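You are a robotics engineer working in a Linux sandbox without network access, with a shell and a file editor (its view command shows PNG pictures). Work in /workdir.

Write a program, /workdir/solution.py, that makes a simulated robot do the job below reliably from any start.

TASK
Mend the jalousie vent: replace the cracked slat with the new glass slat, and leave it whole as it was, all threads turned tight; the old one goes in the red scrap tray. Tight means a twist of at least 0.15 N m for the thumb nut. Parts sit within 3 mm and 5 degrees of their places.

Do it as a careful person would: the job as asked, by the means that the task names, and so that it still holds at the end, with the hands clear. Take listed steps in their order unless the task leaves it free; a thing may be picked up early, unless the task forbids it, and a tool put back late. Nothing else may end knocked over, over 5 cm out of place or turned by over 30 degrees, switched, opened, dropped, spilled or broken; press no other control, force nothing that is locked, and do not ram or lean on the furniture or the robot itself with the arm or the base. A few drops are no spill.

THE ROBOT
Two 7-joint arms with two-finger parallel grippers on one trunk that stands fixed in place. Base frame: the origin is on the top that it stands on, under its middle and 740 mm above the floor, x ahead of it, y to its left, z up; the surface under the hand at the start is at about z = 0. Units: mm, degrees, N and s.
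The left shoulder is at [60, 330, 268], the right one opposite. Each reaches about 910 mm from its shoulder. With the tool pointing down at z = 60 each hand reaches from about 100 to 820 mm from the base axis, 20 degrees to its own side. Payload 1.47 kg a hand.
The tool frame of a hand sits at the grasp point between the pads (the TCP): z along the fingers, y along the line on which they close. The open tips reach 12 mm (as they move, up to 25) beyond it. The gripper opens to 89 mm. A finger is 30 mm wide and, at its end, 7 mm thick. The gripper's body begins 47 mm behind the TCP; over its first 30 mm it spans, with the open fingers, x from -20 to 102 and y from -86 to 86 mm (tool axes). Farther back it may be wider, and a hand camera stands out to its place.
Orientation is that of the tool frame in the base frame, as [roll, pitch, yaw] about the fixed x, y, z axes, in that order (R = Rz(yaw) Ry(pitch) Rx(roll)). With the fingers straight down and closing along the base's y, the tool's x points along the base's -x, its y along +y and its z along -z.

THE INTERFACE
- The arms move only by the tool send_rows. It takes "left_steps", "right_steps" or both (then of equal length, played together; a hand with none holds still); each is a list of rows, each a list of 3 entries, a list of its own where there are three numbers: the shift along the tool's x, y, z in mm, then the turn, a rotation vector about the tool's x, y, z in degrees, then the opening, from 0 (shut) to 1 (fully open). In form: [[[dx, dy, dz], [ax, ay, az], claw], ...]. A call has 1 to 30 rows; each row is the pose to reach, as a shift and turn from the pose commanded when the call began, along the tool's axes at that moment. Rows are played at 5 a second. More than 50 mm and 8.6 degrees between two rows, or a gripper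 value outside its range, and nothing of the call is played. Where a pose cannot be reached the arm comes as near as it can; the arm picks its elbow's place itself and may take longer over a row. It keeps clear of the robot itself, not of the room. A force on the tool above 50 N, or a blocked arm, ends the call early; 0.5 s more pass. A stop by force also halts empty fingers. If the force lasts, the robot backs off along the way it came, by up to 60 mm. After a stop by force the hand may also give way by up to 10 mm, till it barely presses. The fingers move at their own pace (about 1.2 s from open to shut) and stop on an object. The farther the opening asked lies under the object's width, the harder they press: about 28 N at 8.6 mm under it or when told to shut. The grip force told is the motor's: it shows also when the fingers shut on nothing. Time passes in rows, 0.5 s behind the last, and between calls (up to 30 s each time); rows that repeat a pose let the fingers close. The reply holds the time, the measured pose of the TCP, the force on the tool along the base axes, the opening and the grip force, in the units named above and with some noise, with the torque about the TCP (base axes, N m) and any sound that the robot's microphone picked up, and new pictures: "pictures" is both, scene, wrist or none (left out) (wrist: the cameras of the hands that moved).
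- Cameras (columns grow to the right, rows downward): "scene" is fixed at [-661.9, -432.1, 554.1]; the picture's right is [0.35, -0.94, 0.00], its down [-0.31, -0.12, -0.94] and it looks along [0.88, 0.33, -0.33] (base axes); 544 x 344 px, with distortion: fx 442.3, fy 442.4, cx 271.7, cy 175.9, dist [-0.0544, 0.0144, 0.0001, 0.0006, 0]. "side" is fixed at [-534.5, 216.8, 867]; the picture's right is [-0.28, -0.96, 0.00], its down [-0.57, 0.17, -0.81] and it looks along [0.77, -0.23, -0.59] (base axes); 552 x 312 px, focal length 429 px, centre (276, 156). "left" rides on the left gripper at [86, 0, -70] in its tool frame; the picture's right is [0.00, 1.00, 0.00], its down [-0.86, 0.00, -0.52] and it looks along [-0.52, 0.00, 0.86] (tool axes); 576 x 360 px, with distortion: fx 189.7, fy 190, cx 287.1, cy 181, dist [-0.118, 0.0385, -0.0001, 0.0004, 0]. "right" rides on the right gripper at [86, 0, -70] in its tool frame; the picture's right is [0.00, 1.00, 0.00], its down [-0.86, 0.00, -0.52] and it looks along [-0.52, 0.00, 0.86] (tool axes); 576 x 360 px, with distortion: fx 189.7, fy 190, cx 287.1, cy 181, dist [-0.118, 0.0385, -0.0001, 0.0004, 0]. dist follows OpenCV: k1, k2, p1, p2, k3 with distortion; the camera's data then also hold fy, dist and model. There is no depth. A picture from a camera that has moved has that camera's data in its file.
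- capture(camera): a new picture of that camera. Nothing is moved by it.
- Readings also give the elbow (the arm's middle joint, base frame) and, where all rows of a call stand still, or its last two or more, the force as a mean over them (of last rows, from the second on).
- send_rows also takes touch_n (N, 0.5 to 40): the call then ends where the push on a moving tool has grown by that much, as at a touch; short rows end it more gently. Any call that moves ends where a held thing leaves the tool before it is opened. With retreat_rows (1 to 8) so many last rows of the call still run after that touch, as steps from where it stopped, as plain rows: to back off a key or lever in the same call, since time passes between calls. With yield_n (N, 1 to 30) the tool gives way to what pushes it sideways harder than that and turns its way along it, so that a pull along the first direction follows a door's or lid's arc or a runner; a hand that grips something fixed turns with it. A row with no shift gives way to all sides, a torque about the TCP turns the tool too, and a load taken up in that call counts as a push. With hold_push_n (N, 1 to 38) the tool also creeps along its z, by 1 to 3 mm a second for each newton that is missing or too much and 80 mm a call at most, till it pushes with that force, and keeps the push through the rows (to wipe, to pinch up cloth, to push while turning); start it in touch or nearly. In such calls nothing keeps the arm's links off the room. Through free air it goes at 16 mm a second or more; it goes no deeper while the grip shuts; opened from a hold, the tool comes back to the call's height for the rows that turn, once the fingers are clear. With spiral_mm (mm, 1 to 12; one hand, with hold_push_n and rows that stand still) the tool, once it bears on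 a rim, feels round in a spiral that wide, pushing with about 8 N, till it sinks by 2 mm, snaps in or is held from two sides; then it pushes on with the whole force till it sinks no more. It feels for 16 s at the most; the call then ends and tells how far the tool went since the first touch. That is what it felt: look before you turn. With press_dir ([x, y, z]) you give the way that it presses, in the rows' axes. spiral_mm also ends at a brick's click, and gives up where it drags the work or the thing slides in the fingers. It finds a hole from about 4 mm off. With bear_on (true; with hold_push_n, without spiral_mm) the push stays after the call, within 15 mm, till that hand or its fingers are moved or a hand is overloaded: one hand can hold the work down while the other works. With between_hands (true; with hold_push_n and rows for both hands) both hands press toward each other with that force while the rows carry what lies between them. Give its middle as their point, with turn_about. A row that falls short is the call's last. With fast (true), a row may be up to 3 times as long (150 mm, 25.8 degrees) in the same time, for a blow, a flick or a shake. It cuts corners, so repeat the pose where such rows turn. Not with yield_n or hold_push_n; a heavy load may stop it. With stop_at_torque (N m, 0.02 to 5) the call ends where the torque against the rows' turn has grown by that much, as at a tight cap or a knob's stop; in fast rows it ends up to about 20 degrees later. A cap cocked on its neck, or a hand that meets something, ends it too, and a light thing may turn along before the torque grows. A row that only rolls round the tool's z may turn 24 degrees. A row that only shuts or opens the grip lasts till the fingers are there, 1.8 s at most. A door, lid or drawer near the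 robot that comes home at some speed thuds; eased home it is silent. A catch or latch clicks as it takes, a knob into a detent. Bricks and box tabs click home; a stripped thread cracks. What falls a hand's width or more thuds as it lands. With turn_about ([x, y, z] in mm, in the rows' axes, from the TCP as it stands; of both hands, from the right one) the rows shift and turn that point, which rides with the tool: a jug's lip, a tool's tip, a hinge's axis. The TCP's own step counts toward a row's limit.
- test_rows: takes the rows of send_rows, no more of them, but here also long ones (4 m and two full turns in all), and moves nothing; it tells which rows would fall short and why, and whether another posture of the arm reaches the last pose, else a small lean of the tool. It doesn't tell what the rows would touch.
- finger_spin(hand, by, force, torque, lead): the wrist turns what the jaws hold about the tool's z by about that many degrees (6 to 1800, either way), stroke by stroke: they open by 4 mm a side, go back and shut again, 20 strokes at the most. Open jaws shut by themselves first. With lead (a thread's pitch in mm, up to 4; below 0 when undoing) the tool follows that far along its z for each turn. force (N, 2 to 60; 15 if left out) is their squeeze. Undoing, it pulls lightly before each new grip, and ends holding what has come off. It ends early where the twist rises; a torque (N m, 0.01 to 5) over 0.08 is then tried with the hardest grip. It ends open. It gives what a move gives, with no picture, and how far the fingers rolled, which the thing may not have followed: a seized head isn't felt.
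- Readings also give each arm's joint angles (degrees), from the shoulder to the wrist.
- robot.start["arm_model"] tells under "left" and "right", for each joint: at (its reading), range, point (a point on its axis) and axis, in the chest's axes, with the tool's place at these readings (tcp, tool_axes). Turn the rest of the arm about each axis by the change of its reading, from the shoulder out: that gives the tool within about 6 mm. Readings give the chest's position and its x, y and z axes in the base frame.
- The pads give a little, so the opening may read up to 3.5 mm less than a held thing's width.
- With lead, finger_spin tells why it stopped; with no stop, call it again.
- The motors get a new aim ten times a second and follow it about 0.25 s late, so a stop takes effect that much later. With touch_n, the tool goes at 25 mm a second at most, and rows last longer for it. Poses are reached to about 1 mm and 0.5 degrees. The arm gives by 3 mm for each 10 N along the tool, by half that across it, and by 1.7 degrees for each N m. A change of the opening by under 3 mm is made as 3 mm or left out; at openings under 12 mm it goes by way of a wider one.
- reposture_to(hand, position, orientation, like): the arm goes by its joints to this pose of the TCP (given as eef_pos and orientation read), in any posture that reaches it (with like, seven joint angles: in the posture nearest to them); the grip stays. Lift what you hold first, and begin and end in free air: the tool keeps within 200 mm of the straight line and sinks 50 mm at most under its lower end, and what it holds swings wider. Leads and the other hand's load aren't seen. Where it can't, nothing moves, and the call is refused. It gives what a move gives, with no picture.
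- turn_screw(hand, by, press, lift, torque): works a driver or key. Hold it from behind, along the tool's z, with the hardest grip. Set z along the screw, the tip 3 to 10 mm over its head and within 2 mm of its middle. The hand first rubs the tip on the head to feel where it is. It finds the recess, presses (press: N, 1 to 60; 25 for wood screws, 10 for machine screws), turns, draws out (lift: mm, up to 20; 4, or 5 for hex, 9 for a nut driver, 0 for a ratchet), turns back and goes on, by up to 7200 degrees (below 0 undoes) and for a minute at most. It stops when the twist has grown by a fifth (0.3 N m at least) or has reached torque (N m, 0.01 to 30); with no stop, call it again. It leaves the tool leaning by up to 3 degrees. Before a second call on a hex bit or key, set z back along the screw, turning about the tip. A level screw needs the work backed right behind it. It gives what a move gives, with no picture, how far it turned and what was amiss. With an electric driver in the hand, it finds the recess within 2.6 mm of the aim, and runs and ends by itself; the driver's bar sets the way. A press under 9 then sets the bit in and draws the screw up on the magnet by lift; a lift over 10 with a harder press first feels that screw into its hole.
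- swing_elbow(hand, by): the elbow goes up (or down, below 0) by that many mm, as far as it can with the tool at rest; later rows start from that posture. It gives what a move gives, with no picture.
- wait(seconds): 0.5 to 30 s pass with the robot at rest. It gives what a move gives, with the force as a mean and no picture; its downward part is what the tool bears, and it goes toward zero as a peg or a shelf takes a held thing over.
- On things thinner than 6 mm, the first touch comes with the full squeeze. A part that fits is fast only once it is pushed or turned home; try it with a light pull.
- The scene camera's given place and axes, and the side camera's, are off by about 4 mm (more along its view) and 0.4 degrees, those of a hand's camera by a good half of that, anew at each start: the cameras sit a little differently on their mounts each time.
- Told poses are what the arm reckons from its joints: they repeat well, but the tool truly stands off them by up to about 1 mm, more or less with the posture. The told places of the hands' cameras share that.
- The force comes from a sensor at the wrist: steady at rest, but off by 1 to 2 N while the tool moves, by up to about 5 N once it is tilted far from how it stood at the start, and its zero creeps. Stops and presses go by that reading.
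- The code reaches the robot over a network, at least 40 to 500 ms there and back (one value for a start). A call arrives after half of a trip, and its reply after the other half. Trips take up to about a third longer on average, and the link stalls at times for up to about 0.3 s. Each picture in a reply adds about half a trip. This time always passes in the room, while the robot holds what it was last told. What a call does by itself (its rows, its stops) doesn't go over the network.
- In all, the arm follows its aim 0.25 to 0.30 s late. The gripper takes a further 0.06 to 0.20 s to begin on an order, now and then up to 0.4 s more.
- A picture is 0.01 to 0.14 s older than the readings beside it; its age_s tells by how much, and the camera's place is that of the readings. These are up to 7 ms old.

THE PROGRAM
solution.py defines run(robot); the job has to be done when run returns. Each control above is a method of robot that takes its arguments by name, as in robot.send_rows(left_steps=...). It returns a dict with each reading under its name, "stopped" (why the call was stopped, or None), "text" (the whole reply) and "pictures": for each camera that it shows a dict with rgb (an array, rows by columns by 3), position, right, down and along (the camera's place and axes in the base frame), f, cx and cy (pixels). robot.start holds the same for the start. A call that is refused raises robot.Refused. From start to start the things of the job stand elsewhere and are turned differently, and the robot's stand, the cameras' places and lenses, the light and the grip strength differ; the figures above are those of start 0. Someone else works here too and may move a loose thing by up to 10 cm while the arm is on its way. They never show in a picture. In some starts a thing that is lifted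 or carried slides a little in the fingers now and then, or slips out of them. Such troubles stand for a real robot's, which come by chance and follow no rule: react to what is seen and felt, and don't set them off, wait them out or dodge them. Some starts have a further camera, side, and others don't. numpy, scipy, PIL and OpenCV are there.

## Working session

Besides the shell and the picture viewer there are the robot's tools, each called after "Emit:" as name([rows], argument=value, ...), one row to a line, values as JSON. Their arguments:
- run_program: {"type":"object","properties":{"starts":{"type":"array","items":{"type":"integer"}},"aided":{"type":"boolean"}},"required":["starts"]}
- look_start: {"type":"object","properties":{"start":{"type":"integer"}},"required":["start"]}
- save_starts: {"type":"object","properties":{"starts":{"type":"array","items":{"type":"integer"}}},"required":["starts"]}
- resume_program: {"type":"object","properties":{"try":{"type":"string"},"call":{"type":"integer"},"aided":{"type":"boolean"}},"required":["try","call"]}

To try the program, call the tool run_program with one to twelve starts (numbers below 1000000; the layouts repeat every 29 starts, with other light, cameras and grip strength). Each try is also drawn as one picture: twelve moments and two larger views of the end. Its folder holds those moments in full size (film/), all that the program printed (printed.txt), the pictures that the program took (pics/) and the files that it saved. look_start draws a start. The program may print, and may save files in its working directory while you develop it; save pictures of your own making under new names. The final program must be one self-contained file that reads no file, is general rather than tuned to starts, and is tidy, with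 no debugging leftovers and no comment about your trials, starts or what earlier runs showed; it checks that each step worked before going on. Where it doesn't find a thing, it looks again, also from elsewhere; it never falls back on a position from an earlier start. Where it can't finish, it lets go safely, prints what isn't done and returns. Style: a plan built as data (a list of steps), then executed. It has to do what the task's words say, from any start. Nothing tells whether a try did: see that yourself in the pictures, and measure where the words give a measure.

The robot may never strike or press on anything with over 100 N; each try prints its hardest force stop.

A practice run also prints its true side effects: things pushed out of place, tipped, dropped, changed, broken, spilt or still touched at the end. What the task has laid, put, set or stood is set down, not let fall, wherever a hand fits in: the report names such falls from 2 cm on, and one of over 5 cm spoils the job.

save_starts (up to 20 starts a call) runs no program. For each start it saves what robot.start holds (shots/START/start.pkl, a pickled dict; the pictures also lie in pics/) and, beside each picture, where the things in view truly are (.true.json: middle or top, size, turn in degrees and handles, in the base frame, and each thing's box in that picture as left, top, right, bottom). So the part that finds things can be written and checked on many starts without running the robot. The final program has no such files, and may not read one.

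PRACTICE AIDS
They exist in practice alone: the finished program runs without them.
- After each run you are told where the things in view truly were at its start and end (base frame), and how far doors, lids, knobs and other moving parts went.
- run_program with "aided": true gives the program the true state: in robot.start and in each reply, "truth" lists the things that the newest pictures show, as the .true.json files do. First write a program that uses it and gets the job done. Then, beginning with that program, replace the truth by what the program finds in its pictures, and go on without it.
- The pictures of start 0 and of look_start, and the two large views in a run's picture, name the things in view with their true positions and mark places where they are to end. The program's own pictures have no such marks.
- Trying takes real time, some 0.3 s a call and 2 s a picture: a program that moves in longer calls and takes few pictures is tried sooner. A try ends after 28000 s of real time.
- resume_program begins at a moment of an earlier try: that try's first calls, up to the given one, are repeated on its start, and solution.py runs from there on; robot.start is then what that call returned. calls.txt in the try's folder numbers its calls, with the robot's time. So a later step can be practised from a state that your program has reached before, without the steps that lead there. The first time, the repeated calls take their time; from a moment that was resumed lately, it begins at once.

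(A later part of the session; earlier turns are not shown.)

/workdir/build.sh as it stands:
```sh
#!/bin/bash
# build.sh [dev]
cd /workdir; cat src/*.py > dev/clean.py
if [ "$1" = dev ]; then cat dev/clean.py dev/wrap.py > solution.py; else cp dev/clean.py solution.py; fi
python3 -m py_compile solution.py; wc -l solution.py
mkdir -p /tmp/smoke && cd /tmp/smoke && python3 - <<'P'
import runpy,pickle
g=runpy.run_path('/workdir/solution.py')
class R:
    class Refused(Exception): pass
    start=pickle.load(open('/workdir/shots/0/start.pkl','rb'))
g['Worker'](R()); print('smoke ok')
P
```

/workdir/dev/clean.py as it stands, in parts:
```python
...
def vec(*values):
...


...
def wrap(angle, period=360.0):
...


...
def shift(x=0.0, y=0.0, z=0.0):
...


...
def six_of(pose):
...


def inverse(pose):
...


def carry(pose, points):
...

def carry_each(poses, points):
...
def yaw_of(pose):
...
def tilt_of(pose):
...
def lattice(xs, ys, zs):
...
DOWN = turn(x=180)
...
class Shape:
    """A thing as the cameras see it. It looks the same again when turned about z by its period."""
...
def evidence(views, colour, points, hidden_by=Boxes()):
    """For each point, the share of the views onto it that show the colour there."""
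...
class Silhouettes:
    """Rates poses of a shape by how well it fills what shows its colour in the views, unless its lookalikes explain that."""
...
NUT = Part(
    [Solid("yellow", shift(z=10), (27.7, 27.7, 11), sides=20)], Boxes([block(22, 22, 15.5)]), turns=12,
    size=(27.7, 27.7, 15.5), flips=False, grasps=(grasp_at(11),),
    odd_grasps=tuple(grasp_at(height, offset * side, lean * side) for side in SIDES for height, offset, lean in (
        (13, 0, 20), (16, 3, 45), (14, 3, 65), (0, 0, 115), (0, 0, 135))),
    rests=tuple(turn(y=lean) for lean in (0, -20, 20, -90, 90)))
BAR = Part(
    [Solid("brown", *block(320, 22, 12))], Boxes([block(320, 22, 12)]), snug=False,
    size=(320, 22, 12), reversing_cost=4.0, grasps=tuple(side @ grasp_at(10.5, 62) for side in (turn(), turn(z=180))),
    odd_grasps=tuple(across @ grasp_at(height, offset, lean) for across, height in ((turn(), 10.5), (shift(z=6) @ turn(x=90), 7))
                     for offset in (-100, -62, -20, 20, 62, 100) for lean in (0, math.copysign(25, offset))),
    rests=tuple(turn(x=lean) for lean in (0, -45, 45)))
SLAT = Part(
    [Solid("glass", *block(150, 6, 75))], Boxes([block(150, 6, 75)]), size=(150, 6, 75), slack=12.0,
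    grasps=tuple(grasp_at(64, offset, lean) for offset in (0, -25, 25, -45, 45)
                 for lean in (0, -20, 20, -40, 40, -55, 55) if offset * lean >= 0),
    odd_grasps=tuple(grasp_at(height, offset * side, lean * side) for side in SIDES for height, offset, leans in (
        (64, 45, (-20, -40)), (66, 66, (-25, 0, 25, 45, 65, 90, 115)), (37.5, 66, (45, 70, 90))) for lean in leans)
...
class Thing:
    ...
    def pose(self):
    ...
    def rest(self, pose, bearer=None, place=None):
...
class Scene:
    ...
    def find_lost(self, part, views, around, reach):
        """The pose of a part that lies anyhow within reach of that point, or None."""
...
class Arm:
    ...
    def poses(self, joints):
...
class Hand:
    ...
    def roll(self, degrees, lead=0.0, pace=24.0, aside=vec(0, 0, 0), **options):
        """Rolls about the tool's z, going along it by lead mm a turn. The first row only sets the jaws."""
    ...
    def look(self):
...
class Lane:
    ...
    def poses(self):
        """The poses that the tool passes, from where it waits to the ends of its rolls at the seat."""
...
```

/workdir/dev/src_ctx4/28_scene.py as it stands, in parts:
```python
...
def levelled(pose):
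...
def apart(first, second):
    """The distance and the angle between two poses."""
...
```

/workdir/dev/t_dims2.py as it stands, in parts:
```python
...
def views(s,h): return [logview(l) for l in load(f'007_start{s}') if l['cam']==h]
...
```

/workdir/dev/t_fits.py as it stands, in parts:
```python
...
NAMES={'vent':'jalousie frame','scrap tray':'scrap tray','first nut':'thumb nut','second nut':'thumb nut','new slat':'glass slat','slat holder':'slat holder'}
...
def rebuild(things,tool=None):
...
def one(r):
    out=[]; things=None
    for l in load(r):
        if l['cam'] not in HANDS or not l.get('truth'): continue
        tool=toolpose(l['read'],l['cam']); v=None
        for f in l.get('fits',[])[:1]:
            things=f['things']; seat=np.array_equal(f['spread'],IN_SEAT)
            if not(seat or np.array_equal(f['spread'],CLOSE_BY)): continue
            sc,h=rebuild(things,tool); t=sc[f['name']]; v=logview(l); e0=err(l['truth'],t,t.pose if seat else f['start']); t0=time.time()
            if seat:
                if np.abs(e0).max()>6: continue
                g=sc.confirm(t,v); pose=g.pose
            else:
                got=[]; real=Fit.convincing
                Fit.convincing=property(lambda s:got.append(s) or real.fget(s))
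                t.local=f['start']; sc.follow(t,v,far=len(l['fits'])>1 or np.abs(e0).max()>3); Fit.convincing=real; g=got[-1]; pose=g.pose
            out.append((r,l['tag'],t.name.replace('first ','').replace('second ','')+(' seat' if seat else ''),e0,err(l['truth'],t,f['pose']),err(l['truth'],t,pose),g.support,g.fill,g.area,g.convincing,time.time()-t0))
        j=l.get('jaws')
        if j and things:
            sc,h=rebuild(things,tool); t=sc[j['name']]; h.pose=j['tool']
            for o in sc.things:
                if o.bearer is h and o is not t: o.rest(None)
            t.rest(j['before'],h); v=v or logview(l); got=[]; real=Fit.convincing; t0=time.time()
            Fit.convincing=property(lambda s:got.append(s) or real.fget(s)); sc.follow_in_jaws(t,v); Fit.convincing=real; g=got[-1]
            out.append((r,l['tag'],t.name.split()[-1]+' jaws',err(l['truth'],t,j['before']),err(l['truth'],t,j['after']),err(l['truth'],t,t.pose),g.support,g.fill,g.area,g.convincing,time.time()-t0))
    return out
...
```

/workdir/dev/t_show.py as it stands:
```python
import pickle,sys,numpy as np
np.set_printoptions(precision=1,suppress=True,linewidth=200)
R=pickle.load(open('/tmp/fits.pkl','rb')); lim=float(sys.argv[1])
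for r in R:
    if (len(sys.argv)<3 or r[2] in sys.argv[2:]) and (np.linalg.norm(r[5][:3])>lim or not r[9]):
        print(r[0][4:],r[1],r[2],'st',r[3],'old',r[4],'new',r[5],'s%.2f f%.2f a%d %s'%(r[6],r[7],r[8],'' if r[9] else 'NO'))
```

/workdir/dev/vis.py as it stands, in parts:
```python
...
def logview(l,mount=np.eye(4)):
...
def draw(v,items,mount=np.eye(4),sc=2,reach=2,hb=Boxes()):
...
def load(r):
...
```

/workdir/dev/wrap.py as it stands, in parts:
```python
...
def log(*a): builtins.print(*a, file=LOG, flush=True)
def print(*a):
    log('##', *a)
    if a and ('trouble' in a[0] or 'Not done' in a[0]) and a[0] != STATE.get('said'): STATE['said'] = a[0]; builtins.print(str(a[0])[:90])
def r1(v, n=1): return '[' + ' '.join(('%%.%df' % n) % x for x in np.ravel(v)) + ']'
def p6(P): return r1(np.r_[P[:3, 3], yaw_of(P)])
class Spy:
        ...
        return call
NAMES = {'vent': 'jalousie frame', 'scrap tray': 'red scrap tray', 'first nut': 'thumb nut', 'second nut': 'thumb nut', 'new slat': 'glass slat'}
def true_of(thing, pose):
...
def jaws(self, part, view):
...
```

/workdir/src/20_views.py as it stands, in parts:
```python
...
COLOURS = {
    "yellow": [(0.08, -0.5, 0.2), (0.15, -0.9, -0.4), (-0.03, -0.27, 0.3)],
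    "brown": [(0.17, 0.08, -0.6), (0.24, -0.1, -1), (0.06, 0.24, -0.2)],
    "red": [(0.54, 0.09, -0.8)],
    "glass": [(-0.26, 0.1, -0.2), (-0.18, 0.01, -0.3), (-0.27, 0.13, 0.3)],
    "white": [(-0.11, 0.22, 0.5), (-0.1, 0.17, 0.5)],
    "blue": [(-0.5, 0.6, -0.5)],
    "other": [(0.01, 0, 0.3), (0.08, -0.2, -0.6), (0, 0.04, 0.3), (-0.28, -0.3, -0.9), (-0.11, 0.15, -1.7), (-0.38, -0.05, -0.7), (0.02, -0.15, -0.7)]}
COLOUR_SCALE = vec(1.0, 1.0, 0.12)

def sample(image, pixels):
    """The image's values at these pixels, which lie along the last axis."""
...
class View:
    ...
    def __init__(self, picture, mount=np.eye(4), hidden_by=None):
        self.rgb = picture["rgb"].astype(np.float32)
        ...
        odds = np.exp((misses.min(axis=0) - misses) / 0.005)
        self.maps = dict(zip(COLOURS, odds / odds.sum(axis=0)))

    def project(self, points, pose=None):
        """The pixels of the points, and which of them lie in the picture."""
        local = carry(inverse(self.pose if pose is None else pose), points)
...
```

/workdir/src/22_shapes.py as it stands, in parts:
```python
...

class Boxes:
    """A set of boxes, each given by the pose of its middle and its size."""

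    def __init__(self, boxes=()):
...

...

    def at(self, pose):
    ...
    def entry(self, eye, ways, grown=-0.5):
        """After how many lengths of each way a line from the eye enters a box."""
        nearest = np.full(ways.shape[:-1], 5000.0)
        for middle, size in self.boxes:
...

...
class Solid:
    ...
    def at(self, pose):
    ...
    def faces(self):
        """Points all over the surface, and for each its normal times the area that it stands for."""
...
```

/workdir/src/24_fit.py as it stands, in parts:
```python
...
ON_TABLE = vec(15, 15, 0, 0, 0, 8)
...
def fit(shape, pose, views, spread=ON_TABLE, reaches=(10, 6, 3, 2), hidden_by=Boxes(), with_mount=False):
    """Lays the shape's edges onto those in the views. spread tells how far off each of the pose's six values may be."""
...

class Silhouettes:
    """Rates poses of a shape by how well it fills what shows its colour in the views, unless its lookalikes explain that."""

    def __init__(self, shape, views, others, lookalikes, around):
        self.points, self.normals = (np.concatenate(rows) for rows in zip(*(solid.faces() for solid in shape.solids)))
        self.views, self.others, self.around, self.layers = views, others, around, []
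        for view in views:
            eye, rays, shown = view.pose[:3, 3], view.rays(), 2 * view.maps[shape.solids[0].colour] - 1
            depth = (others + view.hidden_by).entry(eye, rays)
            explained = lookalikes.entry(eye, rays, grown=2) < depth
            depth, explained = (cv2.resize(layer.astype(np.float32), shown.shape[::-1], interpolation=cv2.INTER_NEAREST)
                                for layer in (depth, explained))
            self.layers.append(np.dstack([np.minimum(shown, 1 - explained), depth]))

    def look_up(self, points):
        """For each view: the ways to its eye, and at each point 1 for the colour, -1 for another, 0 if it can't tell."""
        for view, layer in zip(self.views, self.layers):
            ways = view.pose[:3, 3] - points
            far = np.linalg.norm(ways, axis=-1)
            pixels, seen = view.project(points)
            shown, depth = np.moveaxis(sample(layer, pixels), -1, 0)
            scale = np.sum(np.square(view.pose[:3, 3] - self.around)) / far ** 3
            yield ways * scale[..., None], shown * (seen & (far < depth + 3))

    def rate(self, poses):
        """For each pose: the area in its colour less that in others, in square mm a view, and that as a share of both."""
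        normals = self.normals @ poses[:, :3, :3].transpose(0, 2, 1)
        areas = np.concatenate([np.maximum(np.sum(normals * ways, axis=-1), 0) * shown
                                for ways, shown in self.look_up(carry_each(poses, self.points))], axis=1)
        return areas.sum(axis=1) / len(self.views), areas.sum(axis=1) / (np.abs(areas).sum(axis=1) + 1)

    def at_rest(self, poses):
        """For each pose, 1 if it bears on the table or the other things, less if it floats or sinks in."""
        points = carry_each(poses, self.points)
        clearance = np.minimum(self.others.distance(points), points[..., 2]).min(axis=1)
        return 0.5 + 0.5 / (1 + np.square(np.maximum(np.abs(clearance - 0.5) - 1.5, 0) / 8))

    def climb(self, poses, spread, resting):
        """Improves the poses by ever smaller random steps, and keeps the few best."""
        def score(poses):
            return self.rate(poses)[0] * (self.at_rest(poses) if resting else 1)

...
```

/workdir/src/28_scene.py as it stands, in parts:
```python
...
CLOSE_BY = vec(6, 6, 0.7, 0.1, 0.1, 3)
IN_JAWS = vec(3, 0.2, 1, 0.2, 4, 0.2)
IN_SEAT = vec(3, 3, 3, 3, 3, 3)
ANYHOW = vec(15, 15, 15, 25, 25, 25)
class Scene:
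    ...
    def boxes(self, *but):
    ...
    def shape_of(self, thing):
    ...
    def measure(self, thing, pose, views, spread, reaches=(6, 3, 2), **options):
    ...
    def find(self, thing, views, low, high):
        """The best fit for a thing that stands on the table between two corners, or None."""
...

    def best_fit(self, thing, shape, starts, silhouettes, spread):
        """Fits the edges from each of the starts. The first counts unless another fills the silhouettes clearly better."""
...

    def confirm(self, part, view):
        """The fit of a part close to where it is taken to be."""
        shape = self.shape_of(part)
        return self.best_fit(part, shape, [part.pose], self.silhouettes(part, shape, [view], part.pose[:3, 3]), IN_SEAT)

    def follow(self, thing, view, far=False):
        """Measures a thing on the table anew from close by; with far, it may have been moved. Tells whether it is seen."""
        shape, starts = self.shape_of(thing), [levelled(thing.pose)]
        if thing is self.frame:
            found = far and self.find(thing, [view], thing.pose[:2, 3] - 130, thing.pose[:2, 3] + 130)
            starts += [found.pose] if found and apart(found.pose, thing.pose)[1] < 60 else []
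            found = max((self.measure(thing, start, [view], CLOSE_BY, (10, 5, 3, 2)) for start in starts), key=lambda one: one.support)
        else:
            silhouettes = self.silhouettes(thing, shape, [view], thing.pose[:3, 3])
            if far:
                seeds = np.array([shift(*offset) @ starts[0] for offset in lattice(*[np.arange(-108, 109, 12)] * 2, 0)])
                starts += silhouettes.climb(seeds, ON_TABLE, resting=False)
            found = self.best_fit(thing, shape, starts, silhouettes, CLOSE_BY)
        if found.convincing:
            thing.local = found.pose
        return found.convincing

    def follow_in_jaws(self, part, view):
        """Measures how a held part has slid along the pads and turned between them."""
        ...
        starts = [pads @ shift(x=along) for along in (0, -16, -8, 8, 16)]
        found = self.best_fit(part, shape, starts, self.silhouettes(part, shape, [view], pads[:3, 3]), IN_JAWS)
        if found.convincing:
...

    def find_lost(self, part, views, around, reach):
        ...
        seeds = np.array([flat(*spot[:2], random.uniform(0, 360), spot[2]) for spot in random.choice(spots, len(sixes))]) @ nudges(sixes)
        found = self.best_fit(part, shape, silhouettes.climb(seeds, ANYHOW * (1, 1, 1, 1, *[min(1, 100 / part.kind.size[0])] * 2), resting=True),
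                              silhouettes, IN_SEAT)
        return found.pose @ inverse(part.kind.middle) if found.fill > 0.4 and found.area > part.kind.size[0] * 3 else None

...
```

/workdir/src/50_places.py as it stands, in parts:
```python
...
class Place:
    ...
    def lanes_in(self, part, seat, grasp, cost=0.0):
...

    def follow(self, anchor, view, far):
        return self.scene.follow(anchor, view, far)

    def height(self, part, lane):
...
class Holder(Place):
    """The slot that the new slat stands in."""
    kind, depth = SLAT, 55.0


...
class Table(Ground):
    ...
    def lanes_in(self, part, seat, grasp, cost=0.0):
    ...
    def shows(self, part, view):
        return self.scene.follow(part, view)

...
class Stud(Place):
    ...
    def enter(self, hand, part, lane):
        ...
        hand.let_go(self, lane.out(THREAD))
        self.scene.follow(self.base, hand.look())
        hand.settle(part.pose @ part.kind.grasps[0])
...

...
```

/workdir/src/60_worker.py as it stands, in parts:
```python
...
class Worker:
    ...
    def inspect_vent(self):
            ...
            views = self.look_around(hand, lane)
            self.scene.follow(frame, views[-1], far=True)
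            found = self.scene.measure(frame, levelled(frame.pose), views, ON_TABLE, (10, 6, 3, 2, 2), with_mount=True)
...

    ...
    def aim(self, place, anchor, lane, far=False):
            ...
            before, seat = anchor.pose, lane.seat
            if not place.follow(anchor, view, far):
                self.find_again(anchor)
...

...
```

View /workdir/view/m.png

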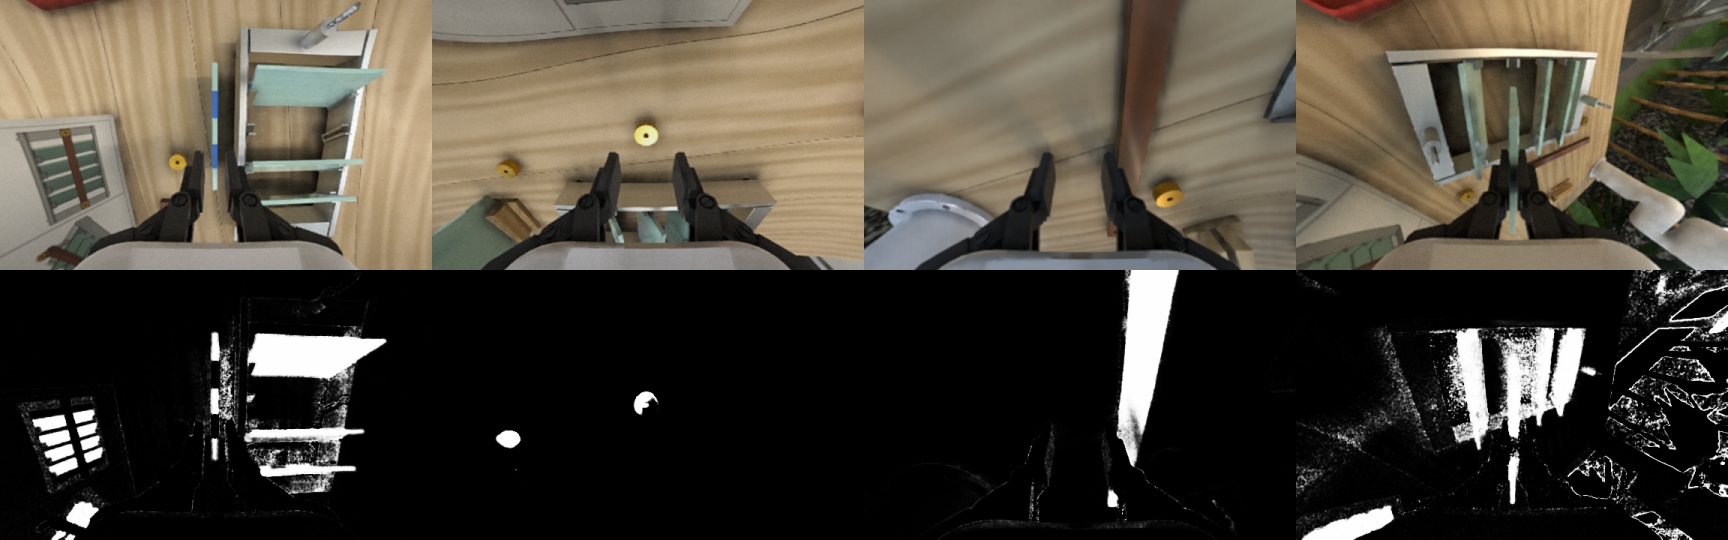

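```bash
cd /workdir; python3 - <<'E'
import re
def sub(f,a,b,n=1):
    s=open(f).read(); assert s.count(a)>=1,(f,a); open(f,'w').write(s.replace(a,b) if n==0 else s.replace(a,b,n))
sub('src/20_views.py','''    "blue": [(-0.5, 0.6, -0.5)],
''','''    "blue": [(-0.5, 0.6, -0.5)],
    "glare": [(-0.14, -0.02, 0.75)],
''')
sub('src/20_views.py','''        self.maps = dict(zip(COLOURS, odds / odds.sum(axis=0)))
''','''        self.maps = dict(zip(COLOURS, odds / odds.sum(axis=0)))
        self.maps["glass"] += self.maps["blue"] + self.maps["glare"]
        self.maps["yellow"] += 0.6 * self.maps["glare"]
''')
s=open('src/24_fit.py').read()
i=s.index('class Silhouettes:'); j=s.index('    def at_rest')
s=s[:i]+'''class Silhouettes:
    """Rates poses of a shape by how well it fills what shows its colour in the views, unless its lookalikes explain that."""

    def __init__(self, shape, views, others, lookalikes, around):
        self.points, self.normals = (np.concatenate(rows) for rows in zip(*(solid.faces() for solid in shape.solids)))
        self.shape, self.views, self.others, self.around, self.layers = shape, views, others, around, []
        for view in views:
            eye, rays = view.pose[:3, 3], view.rays()
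            shown = 2 * cv2.resize(view.maps[shape.solids[0].colour], rays.shape[1::-1], interpolation=cv2.INTER_AREA) - 1
            depth = (others + view.hidden_by).entry(eye, rays)
            explained = lookalikes.entry(eye, rays, grown=2) < depth
            self.layers.append((view, rays, np.dstack([np.minimum(shown, 1 - explained), depth]).astype(np.float32)))

    def cover(self, pose):
        """For each pixel that the shape covers, its area in square mm: above 0 for the colour, below 0 for another."""
        areas = []
        for view, rays, layer in self.layers:
            eye, (shown, depth) = view.pose[:3, 3], np.moveaxis(layer, -1, 0)
            front = np.minimum(depth, self.shape.boxes.at(pose).entry(eye, rays))
            own = Boxes(solid.box for solid in self.shape.solids).at(pose).entry(eye, rays, grown=0)
            areas.append(shown * (own < np.minimum(front + 4, FAR)) * np.sum(np.square(eye - self.around)) * 4 / view.focal.prod())
        return np.concatenate(areas, axis=None) / len(self.views)

    def look_up(self, points):
        """For each view: the ways to its eye, and at each point 1 for the colour, -1 for another, 0 if it can't tell."""
        for view, _, layer in self.layers:
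            ways = view.pose[:3, 3] - points
            far = np.linalg.norm(ways, axis=-1)
            pixels, seen = view.project(points)
            shown, depth = np.moveaxis(sample(layer, pixels / 2 - 0.25), -1, 0)
            scale = np.sum(np.square(view.pose[:3, 3] - self.around)) / far ** 3
            yield ways * scale[..., None], shown * (seen & (far < depth + 3))

    def rate(self, poses):
        """For many poses at once, roughly what their covers add up to."""
        normals = self.normals @ poses[:, :3, :3].transpose(0, 2, 1)
        return np.mean([np.sum(np.maximum(np.sum(normals * ways, axis=-1), 0) * shown, axis=1)
                        for ways, shown in self.look_up(carry_each(poses, self.points))], axis=0)

'''+s[j:]
s=s.replace('self.rate(poses)[0] *','self.rate(poses) *')
open('src/24_fit.py','w').write(s)
sub('src/22_shapes.py','nearest = np.full(ways.shape[:-1], 5000.0)','nearest = np.full(ways.shape[:-1], FAR)')
sub('src/22_shapes.py','''shapes

class Boxes''','''shapes

FAR = 5000.0


class Boxes''')
s=open('src/28_scene.py').read()
i=s.index('    def best_fit'); j=s.index('    def follow_in_jaws')
s=s[:i]+'''    def confirm(self, part, view):
        """The fit of a part close to where it is taken to be."""
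        return self.silhouettes(part, self.shape_of(part), [view], part.pose[:3, 3]).best_fit([part.pose], IN_SEAT)

    def follow(self, thing, views, far=False):
        """Measures a thing on the table anew from close by; with far, it may have been moved. Tells whether it is seen."""
        starts = [levelled(thing.pose)]
        if thing is self.frame:
            found = far and self.find(thing, views, thing.pose[:2, 3] - 130, thing.pose[:2, 3] + 130)
            starts += [found.pose] if found and apart(found.pose, thing.pose)[1] < 60 else []
            found = max((self.measure(thing, start, views, CLOSE_BY, (10, 5, 3, 2)) for start in starts), key=lambda one: one.support)
        else:
            silhouettes = self.silhouettes(thing, self.shape_of(thing), views, thing.pose[:3, 3])
            if far:
                seeds = np.array([shift(*offset) @ starts[0] for offset in lattice(*[np.arange(-108, 109, 12)] * 2, 0)])
                starts += silhouettes.climb(seeds, ON_TABLE, resting=False)
            found = silhouettes.best_fit(starts, CLOSE_BY)
        if found.convincing:
            thing.local = found.pose
        return found.convincing

'''+s[j:]
s=s.replace('found = self.best_fit(part, shape, starts, self.silhouettes(part, shape, [view], pads[:3, 3]), IN_JAWS)','found = self.silhouettes(part, shape, [view], pads[:3, 3]).best_fit(starts, IN_JAWS)')
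s=s.replace('''        found = self.best_fit(part, shape, silhouettes.climb(seeds, ANYHOW * (1, 1, 1, 1, *[min(1, 100 / part.kind.size[0])] * 2), resting=True),
                              silhouettes, IN_SEAT)
''','''        spread = ANYHOW * (1, 1, 1, 1, *[min(1, 100 / part.kind.size[0])] * 2)
        found = silhouettes.best_fit(silhouettes.climb(seeds, spread, resting=True), IN_SEAT)
''')
open('src/28_scene.py','w').write(s)
open('src/24_fit.py','a').write('''
    def best_fit(self, starts, spread):
        """Fits the edges from each of the starts. The first counts unless another is clearly better where the two differ."""
        fits = [fit(self.shape, start, self.views, spread, (8, 4, 3, 2), self.others) for start in starts]
        covers = np.array([self.cover(found.pose) for found in fits])
        gains = np.sum(covers - covers[0] - 0.4 * np.abs(covers - covers[0]), axis=1) - 20 * (np.arange(len(fits)) > 0)
        found, cover = fits[np.argmax(gains)], covers[np.argmax(gains)]
        return dataclasses.replace(found, area=cover.sum(), fill=cover.sum() / (np.abs(cover).sum() + 1))
''')
f='src/50_places.py'
sub(f,'''    def follow(self, anchor, view, far):
        return self.scene.follow(anchor, view, far)
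''','''    def follow(self, hand, anchor, view, far):
        return self.scene.follow(anchor, [view], far)
''')
sub(f,'''    """The slot that the new slat stands in."""
    kind, depth = SLAT, 55.0
''','''    """The slot that the new slat stands in. From its lane the slat shows edge-on, so the hand also looks from one side."""
    kind, depth, aside, side_view = SLAT, 55.0, 35.0, None

    def lanes_out(self, part, seat, grasp, cost):
        return [dataclasses.replace(lane, sweep=2 * self.aside) for lane in self.lanes_in(part, seat, grasp, cost)]

    def follow(self, hand, anchor, view, far):
        if far:
            hand.roll(self.aside)
            self.side_view = hand.look()
            hand.roll(-self.aside)
        return self.scene.follow(anchor, [view, self.side_view], far)
''')
sub(f,'    def follow(self, anchor, view, far):\n        found','    def follow(self, hand, anchor, view, far):\n        found')
sub(f,'return self.scene.follow(part, view)','return self.scene.follow(part, [view])')
sub(f,'self.scene.follow(self.base, hand.look())','self.scene.follow(self.base, [hand.look()])')
f='src/60_worker.py'
sub(f,'self.scene.follow(frame, views[-1], far=True)','self.scene.follow(frame, views[-1:], far=True)')
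sub(f,'place.follow(anchor, view, far)','place.follow(self.hand, anchor, view, far)')
sub('dev/t_fits.py','sc.follow(t,v,far','sc.follow(t,[v],far')
E
./build.sh; time python3 dev/t_fits.py 015; python3 dev/t_show.py 4 'bar jaws' 'keeper bar' 'slat holder' nut;  python3 dev/t_show.py 3 'slat jaws' | grep -v start42| cut -c1-150 | head -50
```

```text
1824 solution.py
smoke ok
bar jaws           n 19 conv 19 start[1.5 5.4 9.3] old[1.2 2.1 2.3] new[1.2 1.9 2.6] sup[0.52 0.75 0.86] fill[0.68 0.78 0.89] area3229 t0.3
cracked slat       n  1 conv  1 start[0.7 0.7 0.7] old[1.3 1.3 1.3] new[1.3 1.3 1.3] sup[0.9 0.9 0.9] fill[1. 1. 1.] area1674 t0.2
keeper bar         n 38 conv 38 start[  0.6   1.9 159.2] old[  0.7   1.2 159.2] new[ 0.7  1.2 20.3] sup[0.24 0.52 0.68] fill[0.83 0.94 0.98] area6238 t0.3
keeper bar seat    n  6 conv  6 start[0.8 0.9 1.1] old[  1.3 154.3 306.9] new[1.  1.2 1.2] sup[0.78 0.81 0.87] fill[0.96 0.96 0.97] area6764 t0.2
new slat           n  1 conv  1 start[25.9 25.9 25.9] old[25.9 25.9 25.9] new[0.9 0.9 0.9] sup[0.78 0.78 0.78] fill[0.98 0.98 0.98] area1179 t0.5
new slat seat      n  5 conv  5 start[1.  1.1 1.1] old[0.9 1.4 1.6] new[0.9 1.5 1.6] sup[0.36 0.37 0.4 ] fill[0.96 0.97 0.99] area1208 t0.2
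nut                n 42 conv 42 start[1.  1.7 2.3] old[1.  1.6 2.3] new[1.  1.6 2.3] sup[0.45 0.83 0.92] fill[-0.1   0.98  1.  ] area-19 t0.2
nut jaws           n 39 conv 39 start[0.9 1.8 2.7] old[1.  1.7 2.5] new[1.2 1.7 2.5] sup[0.44 0.61 0.96] fill[0.56 0.97 0.99] area200 t0.3
nut seat           n 11 conv 11 start[1.  1.6 1.7] old[  1.5   1.8 183.2] new[1.2 1.6 1.8] sup[0.48 0.81 0.89] fill[-0.02  0.89  0.91] area-4 t0.2
scrap tray         n 17 conv 17 start[ 2.1  8.3 12.5] old[1.8 2.7 2.9] new[1.9 2.9 3.2] sup[0.62 0.65 0.77] fill[0.74 0.9  0.95] area15992 t0.3
slat holder        n 19 conv 19 start[ 2.  23.1 23.4] old[ 1.4 23.1 23.4] new[1.2 2.9 7. ] sup[0.42 0.5  0.7 ] fill[0.61 0.67 0.9 ] area1116 t0.4
slat jaws          n 60 conv 43 start[ 6.9 23.6 25.5] old[ 7.  23.7 25.5] new[ 6.9 23.9 26.5] sup[0.03 0.11 0.31] fill[0.21 0.49 0.75] area198 t0.3
vent               n174 conv174 start[0.9 2.  5.4] old[0.9 2.1 4.5] new[0.9 2.1 4.5] sup[0.47 0.57 0.64] fill[0. 0. 0.] area0 t0.3
start32 214 slat holder st [ 2.   0.1  0.  -0.2] old [4.4 2.2 0.  0.1] new [5.8 3.8 0.  0. ] s0.60 f0.85 a1450 
start32 217 slat holder st [4.7 2.6 0.  0. ] old [ 4.5  3.7  0.  -0.6] new [ 4.5  3.8  0.  -0.7] s0.47 f0.61 a1181 
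start38 216 keeper bar st [-97.6   2.3   0.   -2.4] old [-97.6   2.3   0.   -2.4] new [18.4  8.7 -0.   0.5] s0.24 f0.83 a7692 
start32 182 slat jaws st [-0.4  5.7  3.9 -0.2] old [-2.4  5.7  4.1 -1. ] new [-2.5  5.6  4.1 -1.3] s0.58 f0.73 a778 
start32 185 slat jaws st [-3.1  6.1  4.1 -0.2] old [-3.1  6.1  4.1 -0.2] new [-11.3   6.    5.5  -3.2] s0.31 f0.46 a438 
start38 168 slat jaws st [-2.5  4.7  4.2  0.5] old [-3.7  4.3  4.1  0.2] new [-0.9  5.6  4.2  4. ] s0.38 f0.71 a619 
start38 171 slat jaws st [-3.2  3.9  3.8  0.2] old [-3.2  3.9  3.8  0.2] new [-3.4  3.8  3.7 -0.2] s0.38 f0.71 a620 
start50 178 slat jaws st [-3.1  0.3  3.  -0.4] old [-2.4 -0.3  2.5 -1.6] new [-2.1 -0.4  2.3 -1.9] s0.99 f0.99 a1262 
start50 213 slat jaws st [21.2 -9.9  0.4  0.3] old [21.2 -9.9  0.4  0.3] new [ 24.  -11.1   0.5   2.2] s0.25 f0.75 a681 
start50 216 slat jaws st [ 21.2 -10.6   0.2  -0.2] old [ 21.2 -10.6   0.2  -0.2] new [ 23.  -11.4   0.2   1.1] s0.21 f0.80 a680 
start50 224 slat jaws st [ 21.  -10.8   1.    0.2] old [ 21.  -10.8   1.    0.2] new [ 21.  -10.8   1.    0.2] s0.12 f0.79 a727 
start50 227 slat jaws st [ 20.8 -10.4   0.1   0.2] old [ 21.2 -10.6   0.2   0.7] new [ 21.7 -10.8   0.1   0.8] s0.23 f0.80 a687 
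start50 235 slat jaws st [ 21.1 -11.   -0.4   0.1] old [ 21.1 -11.   -0.4   0.1] new [ 21.4 -11.1  -0.4   0.4] s0.22 f0.85 a745 
start50 238 slat jaws st [ 21.8 -10.4  -0.6   0.1] old [ 22.1 -10.6  -0.6   0.4] new [ 23.4 -11.2  -0.6   1.2] s0.27 f0.81 a713 
start50 246 slat jaws st [ 21.5 -10.8   0.3  -0.6] old [ 21.5 -10.8   0.3  -0.6] new [ 21.4 -10.7   0.3  -0.3] s0.25 f0.85 a746 
start50 249 slat jaws st [ 22.  -10.6   0.2  -0.1] old [ 22.5 -10.8   0.2   0.6] new [ 22.2 -10.7   0.2   0.8] s0.33 f0.81 a693 
start50 258 slat jaws st [-10.3 -23.3  -1.7  -0.8] old [-10.3 -23.3  -1.7  -0.8] new [-1.4 -2.7 -0.2 -0.8] s0.64 f0.63 a418 
start55 185 slat jaws st [ 0.6 -2.7 -2.3 -0.4] old [ 0.4 -2.3 -2.1  0.1] new [ 1.  -3.5 -2.8 -1.1] s0.65 f0.58 a304 
real	1m8.941s
user	2m10.893s
sys	0m1.514s
```

```bash
cd /workdir
cat > dev/t_lost.py <<'E'
# t_lost.py run name tag tag ... : find_lost on logged pictures
import sys; sys.path.insert(0,'/workdir/dev')
from vis import *
from t_fits import rebuild, NAMES
r,name,tags=sys.argv[1],sys.argv[2],sys.argv[3:]
L=load(r)
if not tags:
    for l in L[-25:]:
        t=[x for x in l['truth'] or [] if x['name']==NAMES.get(name,name)]
        print(l['tag'],l['cam'],np.round(l['pic']['position']),[(x['centre'],x['yaw'],x.get('tilt')) for x in t])
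    sys.exit()
things=None
for l in L:
    if l.get('fits'): things=l['fits'][-1]['things']
    if l['tag']==tags[0]: break
S=[l for l in L if l['tag'] in tags]; views=[logview(l) for l in S]
sc,h=rebuild(things,None); part=sc[name]; part.rest(None)
T=[x for x in S[-1]['truth'] if x['name']==NAMES.get(name,name)][0]
t0=time.time(); pose=sc.find_lost(part,views,vec(*T['centre'][:2],20)+vec(40,-30,0),200); print('t',time.time()-t0)
print(T['centre'],T['yaw'],T.get('tilt'),T['size'])
if pose is not None:
    print((pose@part.kind.middle)[:3,3],yaw_of(pose),tilt_of(pose))
    cv2.imwrite('view/m.png',np.hstack([draw(v,[(Shape(part.kind.solids),pose)],sc=1) for v in views]))
E
python3 dev/t_lost.py 011_start0 'cracked slat' | tail -12; python3 dev/t_lost.py 011_start14 'cracked slat' | tail -12
```

```text
203 side [-534.  217.  867.] [([431.0, 27.0, 35.0], -72.0, 90)]
204 left [556. 330. 501.] [([431.0, 27.0, 35.0], -72.0, 90)]
205 right [ 554. -330.  500.] [([431.0, 27.0, 35.0], -72.0, 90)]
207 left [538. 155. 522.] [([431.0, 27.0, 35.0], -72.0, 90)]
210 right [ 536. -157.  523.] [([431.0, 27.0, 35.0], -72.0, 90)]
212 left [556. 330. 501.] [([431.0, 27.0, 35.0], -72.0, 90)]
213 scene [-662. -432.  554.] [([431.0, 27.0, 35.0], -72.0, 90)]
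214 side [-534.  217.  867.] [([431.0, 27.0, 35.0], -72.0, 90)]
215 left [556. 330. 501.] [([431.0, 27.0, 35.0], -72.0, 90)]
216 right [ 554. -330.  500.] [([431.0, 27.0, 35.0], -72.0, 90)]
218 left [536. 156. 523.] [([431.0, 27.0, 35.0], -72.0, 90)]
221 right [ 537. -157.  521.] [([431.0, 27.0, 35.0], -72.0, 90)]
216 side [-430. -447. 1087.] [([502.0, -111.0, 44.0], -19.0, 63)]
217 left [556. 330. 501.] [([502.0, -111.0, 44.0], -19.0, 63)]
218 right [ 555. -330.  501.] [([502.0, -111.0, 44.0], -19.0, 63)]
220 left [537. 157. 523.] [([502.0, -111.0, 44.0], -19.0, 63)]
223 right [ 538. -156.  523.] [([502.0, -111.0, 44.0], -19.0, 63)]
225 right [ 555. -330.  501.] [([502.0, -111.0, 44.0], -19.0, 63)]
226 scene [-485. -193.  409.] [([502.0, -111.0, 44.0], -19.0, 63)]
227 side [-430. -447. 1087.] [([502.0, -111.0, 44.0], -19.0, 63)]
228 left [555. 329. 501.] [([502.0, -111.0, 44.0], -19.0, 63)]
229 right [ 555. -330.  500.] [([502.0, -111.0, 44.0], -19.0, 63)]
231 left [538. 156. 523.] [([502.0, -111.0, 44.0], -19.0, 63)]
234 right [ 536. -156.  522.] [([502.0, -111.0, 44.0], -19.0, 63)]
```

```bash
cd /workdir; python3 dev/t_lost.py 011_start0 'cracked slat' 204 205 207 210; cp view/m.png view/a.png; python3 dev/t_lost.py 011_start14 'cracked slat' 217 218 220 223; python3 -c "
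import cv2,numpy as np
a,b=cv2.imread('view/a.png'),cv2.imread('view/m.png')
cv2.imwrite('view/m.png',np.vstack([cv2.resize(x[:,1152:],None,fx=1.3,fy=1.3,interpolation=cv2.INTER_CUBIC) for x in (a,b)]))"
```

```text
t 11.308985471725464
[431.0, 27.0, 35.0] -72.0 90 [6.0, 150.0, 75.0]
[431.69  24.72  36.29] -71.13549197501699 74.51495645739057
t 10.144155740737915
[502.0, -111.0, 44.0] -19.0 63 [6.0, 150.0, 75.0]
[ 491.27 -110.17   26.93] 48.973228608763606 122.49353712894352
```

View /workdir/view/m.png

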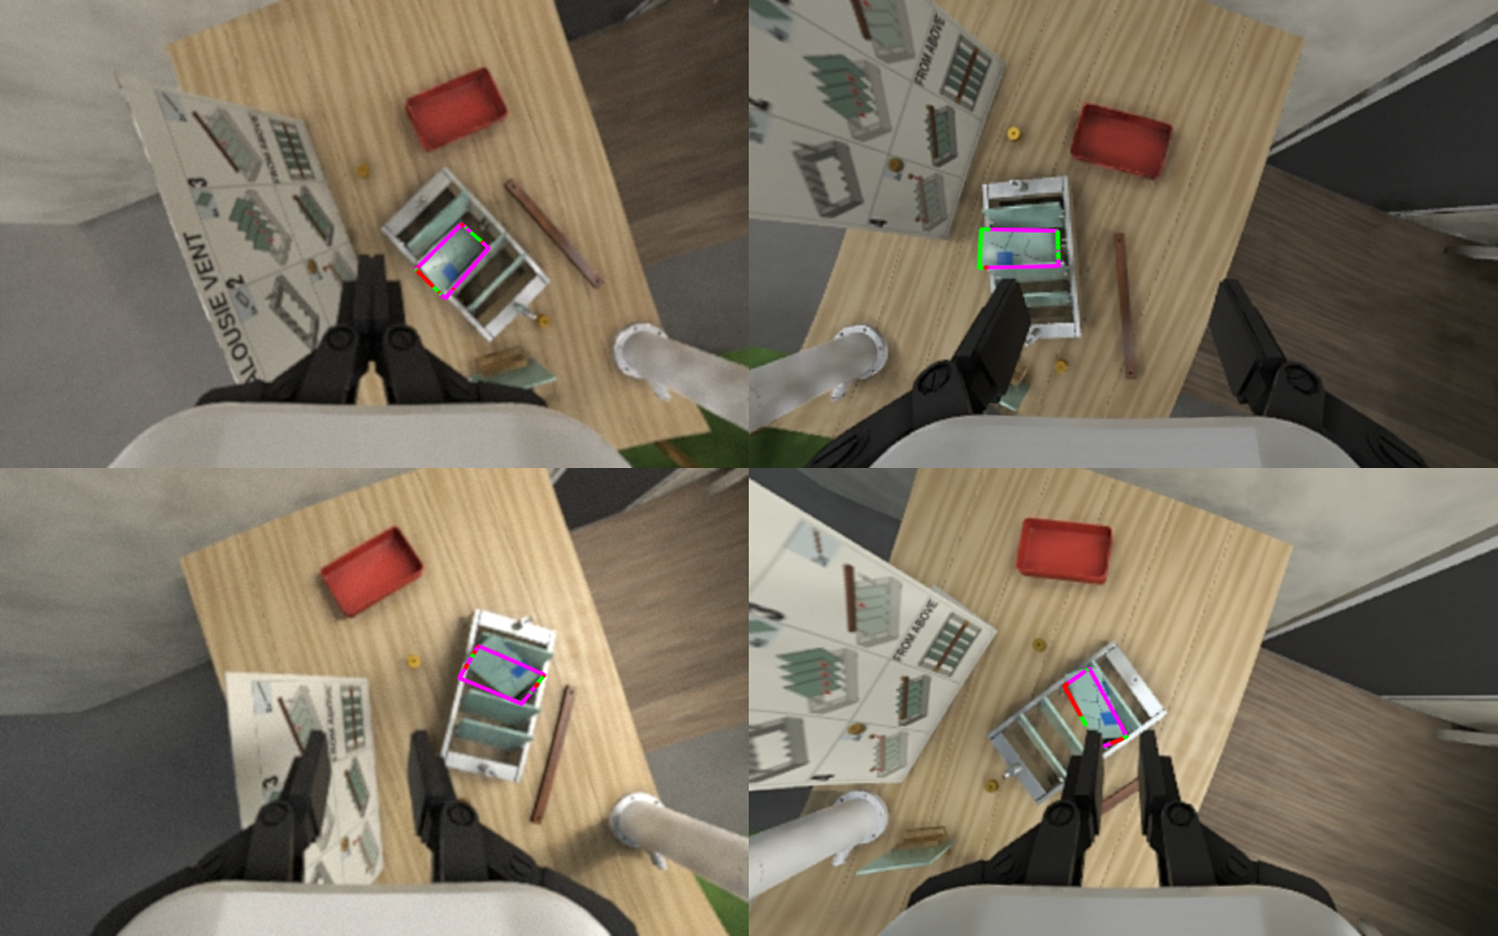

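```bash
cd /workdir; python3 - <<'E'
s=open('dev/wrap.py').read()
i=s.index("NAMES = {")
s=s[:i]+'''NAMES = {'vent': 'jalousie frame', 'first nut': 'thumb nut', 'second nut': 'thumb nut', 'new slat': 'glass slat'}
def true_of(thing, pose):
    c = [t for t in STATE['truth'] or [] if t['name'] == NAMES.get(thing.name, thing.name) and 'centre' in t]
    if not c or pose is None: return ''
    mid = carry(pose, (0, 0, {NUT: 8, BAR: 6, SLAT: 37.5}.get(thing.kind, 0)))
    t = min(c, key=lambda t: np.linalg.norm(np.subtract(t['centre'], mid)))
    return 'err%s tilt%s/%.0f' % (r1(np.r_[mid - t['centre'], wrap(yaw_of(pose) - t['yaw'], 90) * (thing.kind is not NUT)][[0, 1, 2, 3] if isinstance(thing.kind, Part) else [0, 1, 3]]), t.get('tilt'), tilt_of(pose))
def state_of(sc): return [(t.name, None if t.local is None else t.local.copy(), getattr(t.bearer, 'name', None)) for t in sc.things]
def patch(cls, name):
    def deco(f):
        real = getattr(cls, name); setattr(cls, name, lambda *a, **k: f(real, *a, **k))
    return deco
def quality():
    f = STATE['fit']; return 's%.2f n%d f%.2f a%d%s' % (f.support, f.agreeing, f.fill, f.area, '' if f.convincing else ' NO')
@patch(Silhouettes, 'best_fit')
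def _(real, *a): STATE['fit'] = real(*a); return STATE['fit']
@patch(Scene, 'measure')
def _(real, sc, thing, pose, *a, **k):
    f = real(sc, thing, pose, *a, **k)
    if STATE.get('fit') is None or f.support > STATE['fit'].support or len(a[0]) > 1: STATE['fit'] = f
    if len(a[0]) > 1: log('   measure@%s %s %s %s' % (PICS[-1]['tag'], quality(), true_of(thing, f.pose), 'mount' + r1(six_of(f.mount), 2) if k.get('with_mount') else ''))
    return f
@patch(Hand, 'look')
def _(real, hand):
    v = real(hand); PICS[-1].update(camera=v.pose, things=state_of(STATE['w'].scene), tool=hand.pose); return v
@patch(Scene, 'follow')
def _(real, sc, thing, views, far=False):
    before, things, STATE['fit'] = thing.pose, state_of(sc), None; ok = real(sc, thing, views, far)
    log('   follow@%s %s%s d%s %s %s' % (PICS[-1]['tag'], thing.name, ' far' * far, r1(six_of(inverse(before) @ STATE['fit'].pose)[[0, 1, 2, 5]]), quality(), true_of(thing, STATE['fit'].pose)))
    if len(views) == 1: PICS[-1].setdefault('fits', []).extend([dict(name=thing.name, start=before, pose=thing.pose, spread=CLOSE_BY, things=things)] * (1 + far))
    return ok
@patch(Scene, 'confirm')
def _(real, sc, part, view):
    f = real(sc, part, view)
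    log('   confirm@%s %s d%s %s %s' % (PICS[-1]['tag'], part.name, r1(six_of(inverse(part.pose) @ f.pose)), quality(), true_of(part, f.pose)))
    PICS[-1].setdefault('fits', []).append(dict(name=part.name, start=part.pose, pose=f.pose, spread=IN_SEAT, things=state_of(sc)))
    return f
@patch(Scene, 'find')
def _(real, sc, thing, views, low, high):
    f = real(sc, thing, views, low, high)
    if len(views) > 1: log('   find@%s %s %s' % (PICS[-1]['tag'], thing.name, f and '%s s%.2f n%d %s' % (p6(f.pose), f.support, f.agreeing, true_of(thing, f.pose))))
    return f
@patch(Scene, 'taped_slat')
def _(real, sc, views):
    face = lattice(np.linspace(-65, 65, 40), 0, np.linspace(35, 73, 12))
    log('   blue', r1([np.sum(evidence(views, "blue", carry(slat.pose, face), sc.boxes(slat))) for slat in sc.slats]))
    return real(sc, views)
@patch(Scene, 'follow_in_jaws')
def _(real, sc, part, view):
    before = part.pose; real(sc, part, view)
    log('   jaws@%s %s d%s %s %s' % (PICS[-1]['tag'], part.name, r1(six_of(inverse(before) @ part.pose)), quality(), true_of(part, part.pose)))
    PICS[-1]['jaws'] = dict(name=part.name, before=before, after=part.pose, tool=part.bearer.pose)
@patch(Scene, 'find_lost')
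def _(real, sc, part, views, around, reach):
    PICS[-1]['lost'] = dict(name=part.name, n=len(views), around=around, reach=reach, things=state_of(sc))
    pose = real(sc, part, views, around, reach)
    log('   lost@%s %s %s %s %s' % (PICS[-1]['tag'], part.name, pose is not None and p6(pose @ part.kind.middle), quality(), true_of(part, pose)))
    return pose
@patch(Chooser, 'pick')
def _(real, c, part, *a):
    hand, lane = real(c, part, *a)
    log('   pick %s from %s by %s cost%.1f grasp%s way%s sweep%d' % (part.name, type(part.place).__name__, hand.name, lane.cost, r1(six_of(lane.grasp @ DOWN), 0), r1(lane.way), lane.sweep)); return hand, lane
@patch(Chooser, 'put')
def _(real, c, hand, part, target):
    lane = real(c, hand, part, target)
    log('   put %s in %s %s' % (part.name, type(target).__name__, lane and 'cost%.1f seat%s tilt%.0f sweep%d' % (lane.cost, p6(lane.seat), tilt_of(lane.seat), lane.sweep))); return lane
@patch(Worker, '__init__')
def _(real, w, robot): real(w, robot); STATE['w'] = w
START = int(os.getcwd().split('start')[-1]) if 'start' in os.getcwd() else None
if os.path.exists('/workdir/dev/trial.py'): exec(open('/workdir/dev/trial.py').read())
_run = run
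def run(robot):
    try: _run(Spy(robot))
    except Exception:
        log(traceback.format_exc()); builtins.print('CRASH', traceback.format_exc()[-300:])
    finally:
        pickle.dump(PICS, open('log.pkl', 'wb')); log('cpu', time.process_time())
'''
s=s.replace('''a[0] != STATE.get('said'): STATE['said'] = a[0]; builtins.print(str(a[0])[:90])''','''a[0] not in STATE.setdefault('said', []) and len(STATE['said']) < 5: STATE['said'].append(a[0]); builtins.print(str(a[0])[:70])''')
open('dev/wrap.py','w').write(s)
E
./build.sh dev; cat dev/lg.sh; (timeout 560 python3 dev/t_plan.py 0 1 4 11 13 19 26 2>&1 | cut -c1-200 | tail -20)
```

```text
1933 solution.py
smoke ok
#!/bin/bash
# lg.sh run from-pattern to-pattern : compact log
awk -v a="$2" -v b="$3" '$0~a{p=1} p&&$0~b&&!($0~a){exit} p' /workdir/runs/$1/log.txt | grep -vE "REPOSE.*g[0-9.]+  $|r? 1x\[.*Mz.*  $|find@" | sed -E "s/\{'stop_at_torque'/{T/; s/\{'touch_n': ([0-9.]+)\}/T\1/; s/\[0.0 0.0 /[/; s/the force on the tool changed by as much as w/touch/; s/ t[0-9]+ / /; s/ Mz-?0.0[0-9]//; s/ tilt0 *$//" | cut -c1-${4:-140}
 0 25s 28 v1.0 v1.0 L1/1 L1/1 R0/1 R0/0b52 R0/0s70 R0/0 L0/1 L0/1
 1 31s 35 v1.0 v1.0 L1/1 L1/1 L0/2 OVER[ 6. 20.][-51. -20.]3.9,1.5 L0/1b52 L0/0s70 L0/0 L0/1 L0/1
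 4 32s 34 v1.0 v1.0 L1/1 R1/1 R0/1 OVER[31. 20.][51. 20.]0.9,1.2 L1/1b52 R0/1s70 R0/0 L0/1 R0/1
11 23s 31 v1.9 v1.0 R3/1s96 R1/1 R0/2 R0/0b52 L0/0s70 R0/0 R0/3s96 R0/1
13 36s 38 v1.0 v1.0 R1/1 R1/1 L0/1 OVER[-0. -0.][36. 40.]3.8,1.3 L0/1b52 R0/0s70 L0/0 R0/1 R0/1
19 24s 31 v2.0 v1.0 R1/1 R1/1 R0/1 R0/0b52 L0/0s70 R0/0 R0/1 R0/1
26 38s 38 v1.0 v1.0 L1/1 L1/1 R0/1 OVER[-0. -0.][-45.   0.]2.1,2.6 R0/0b52 L1/0s70 L0/0 L0/1 L0/1
```

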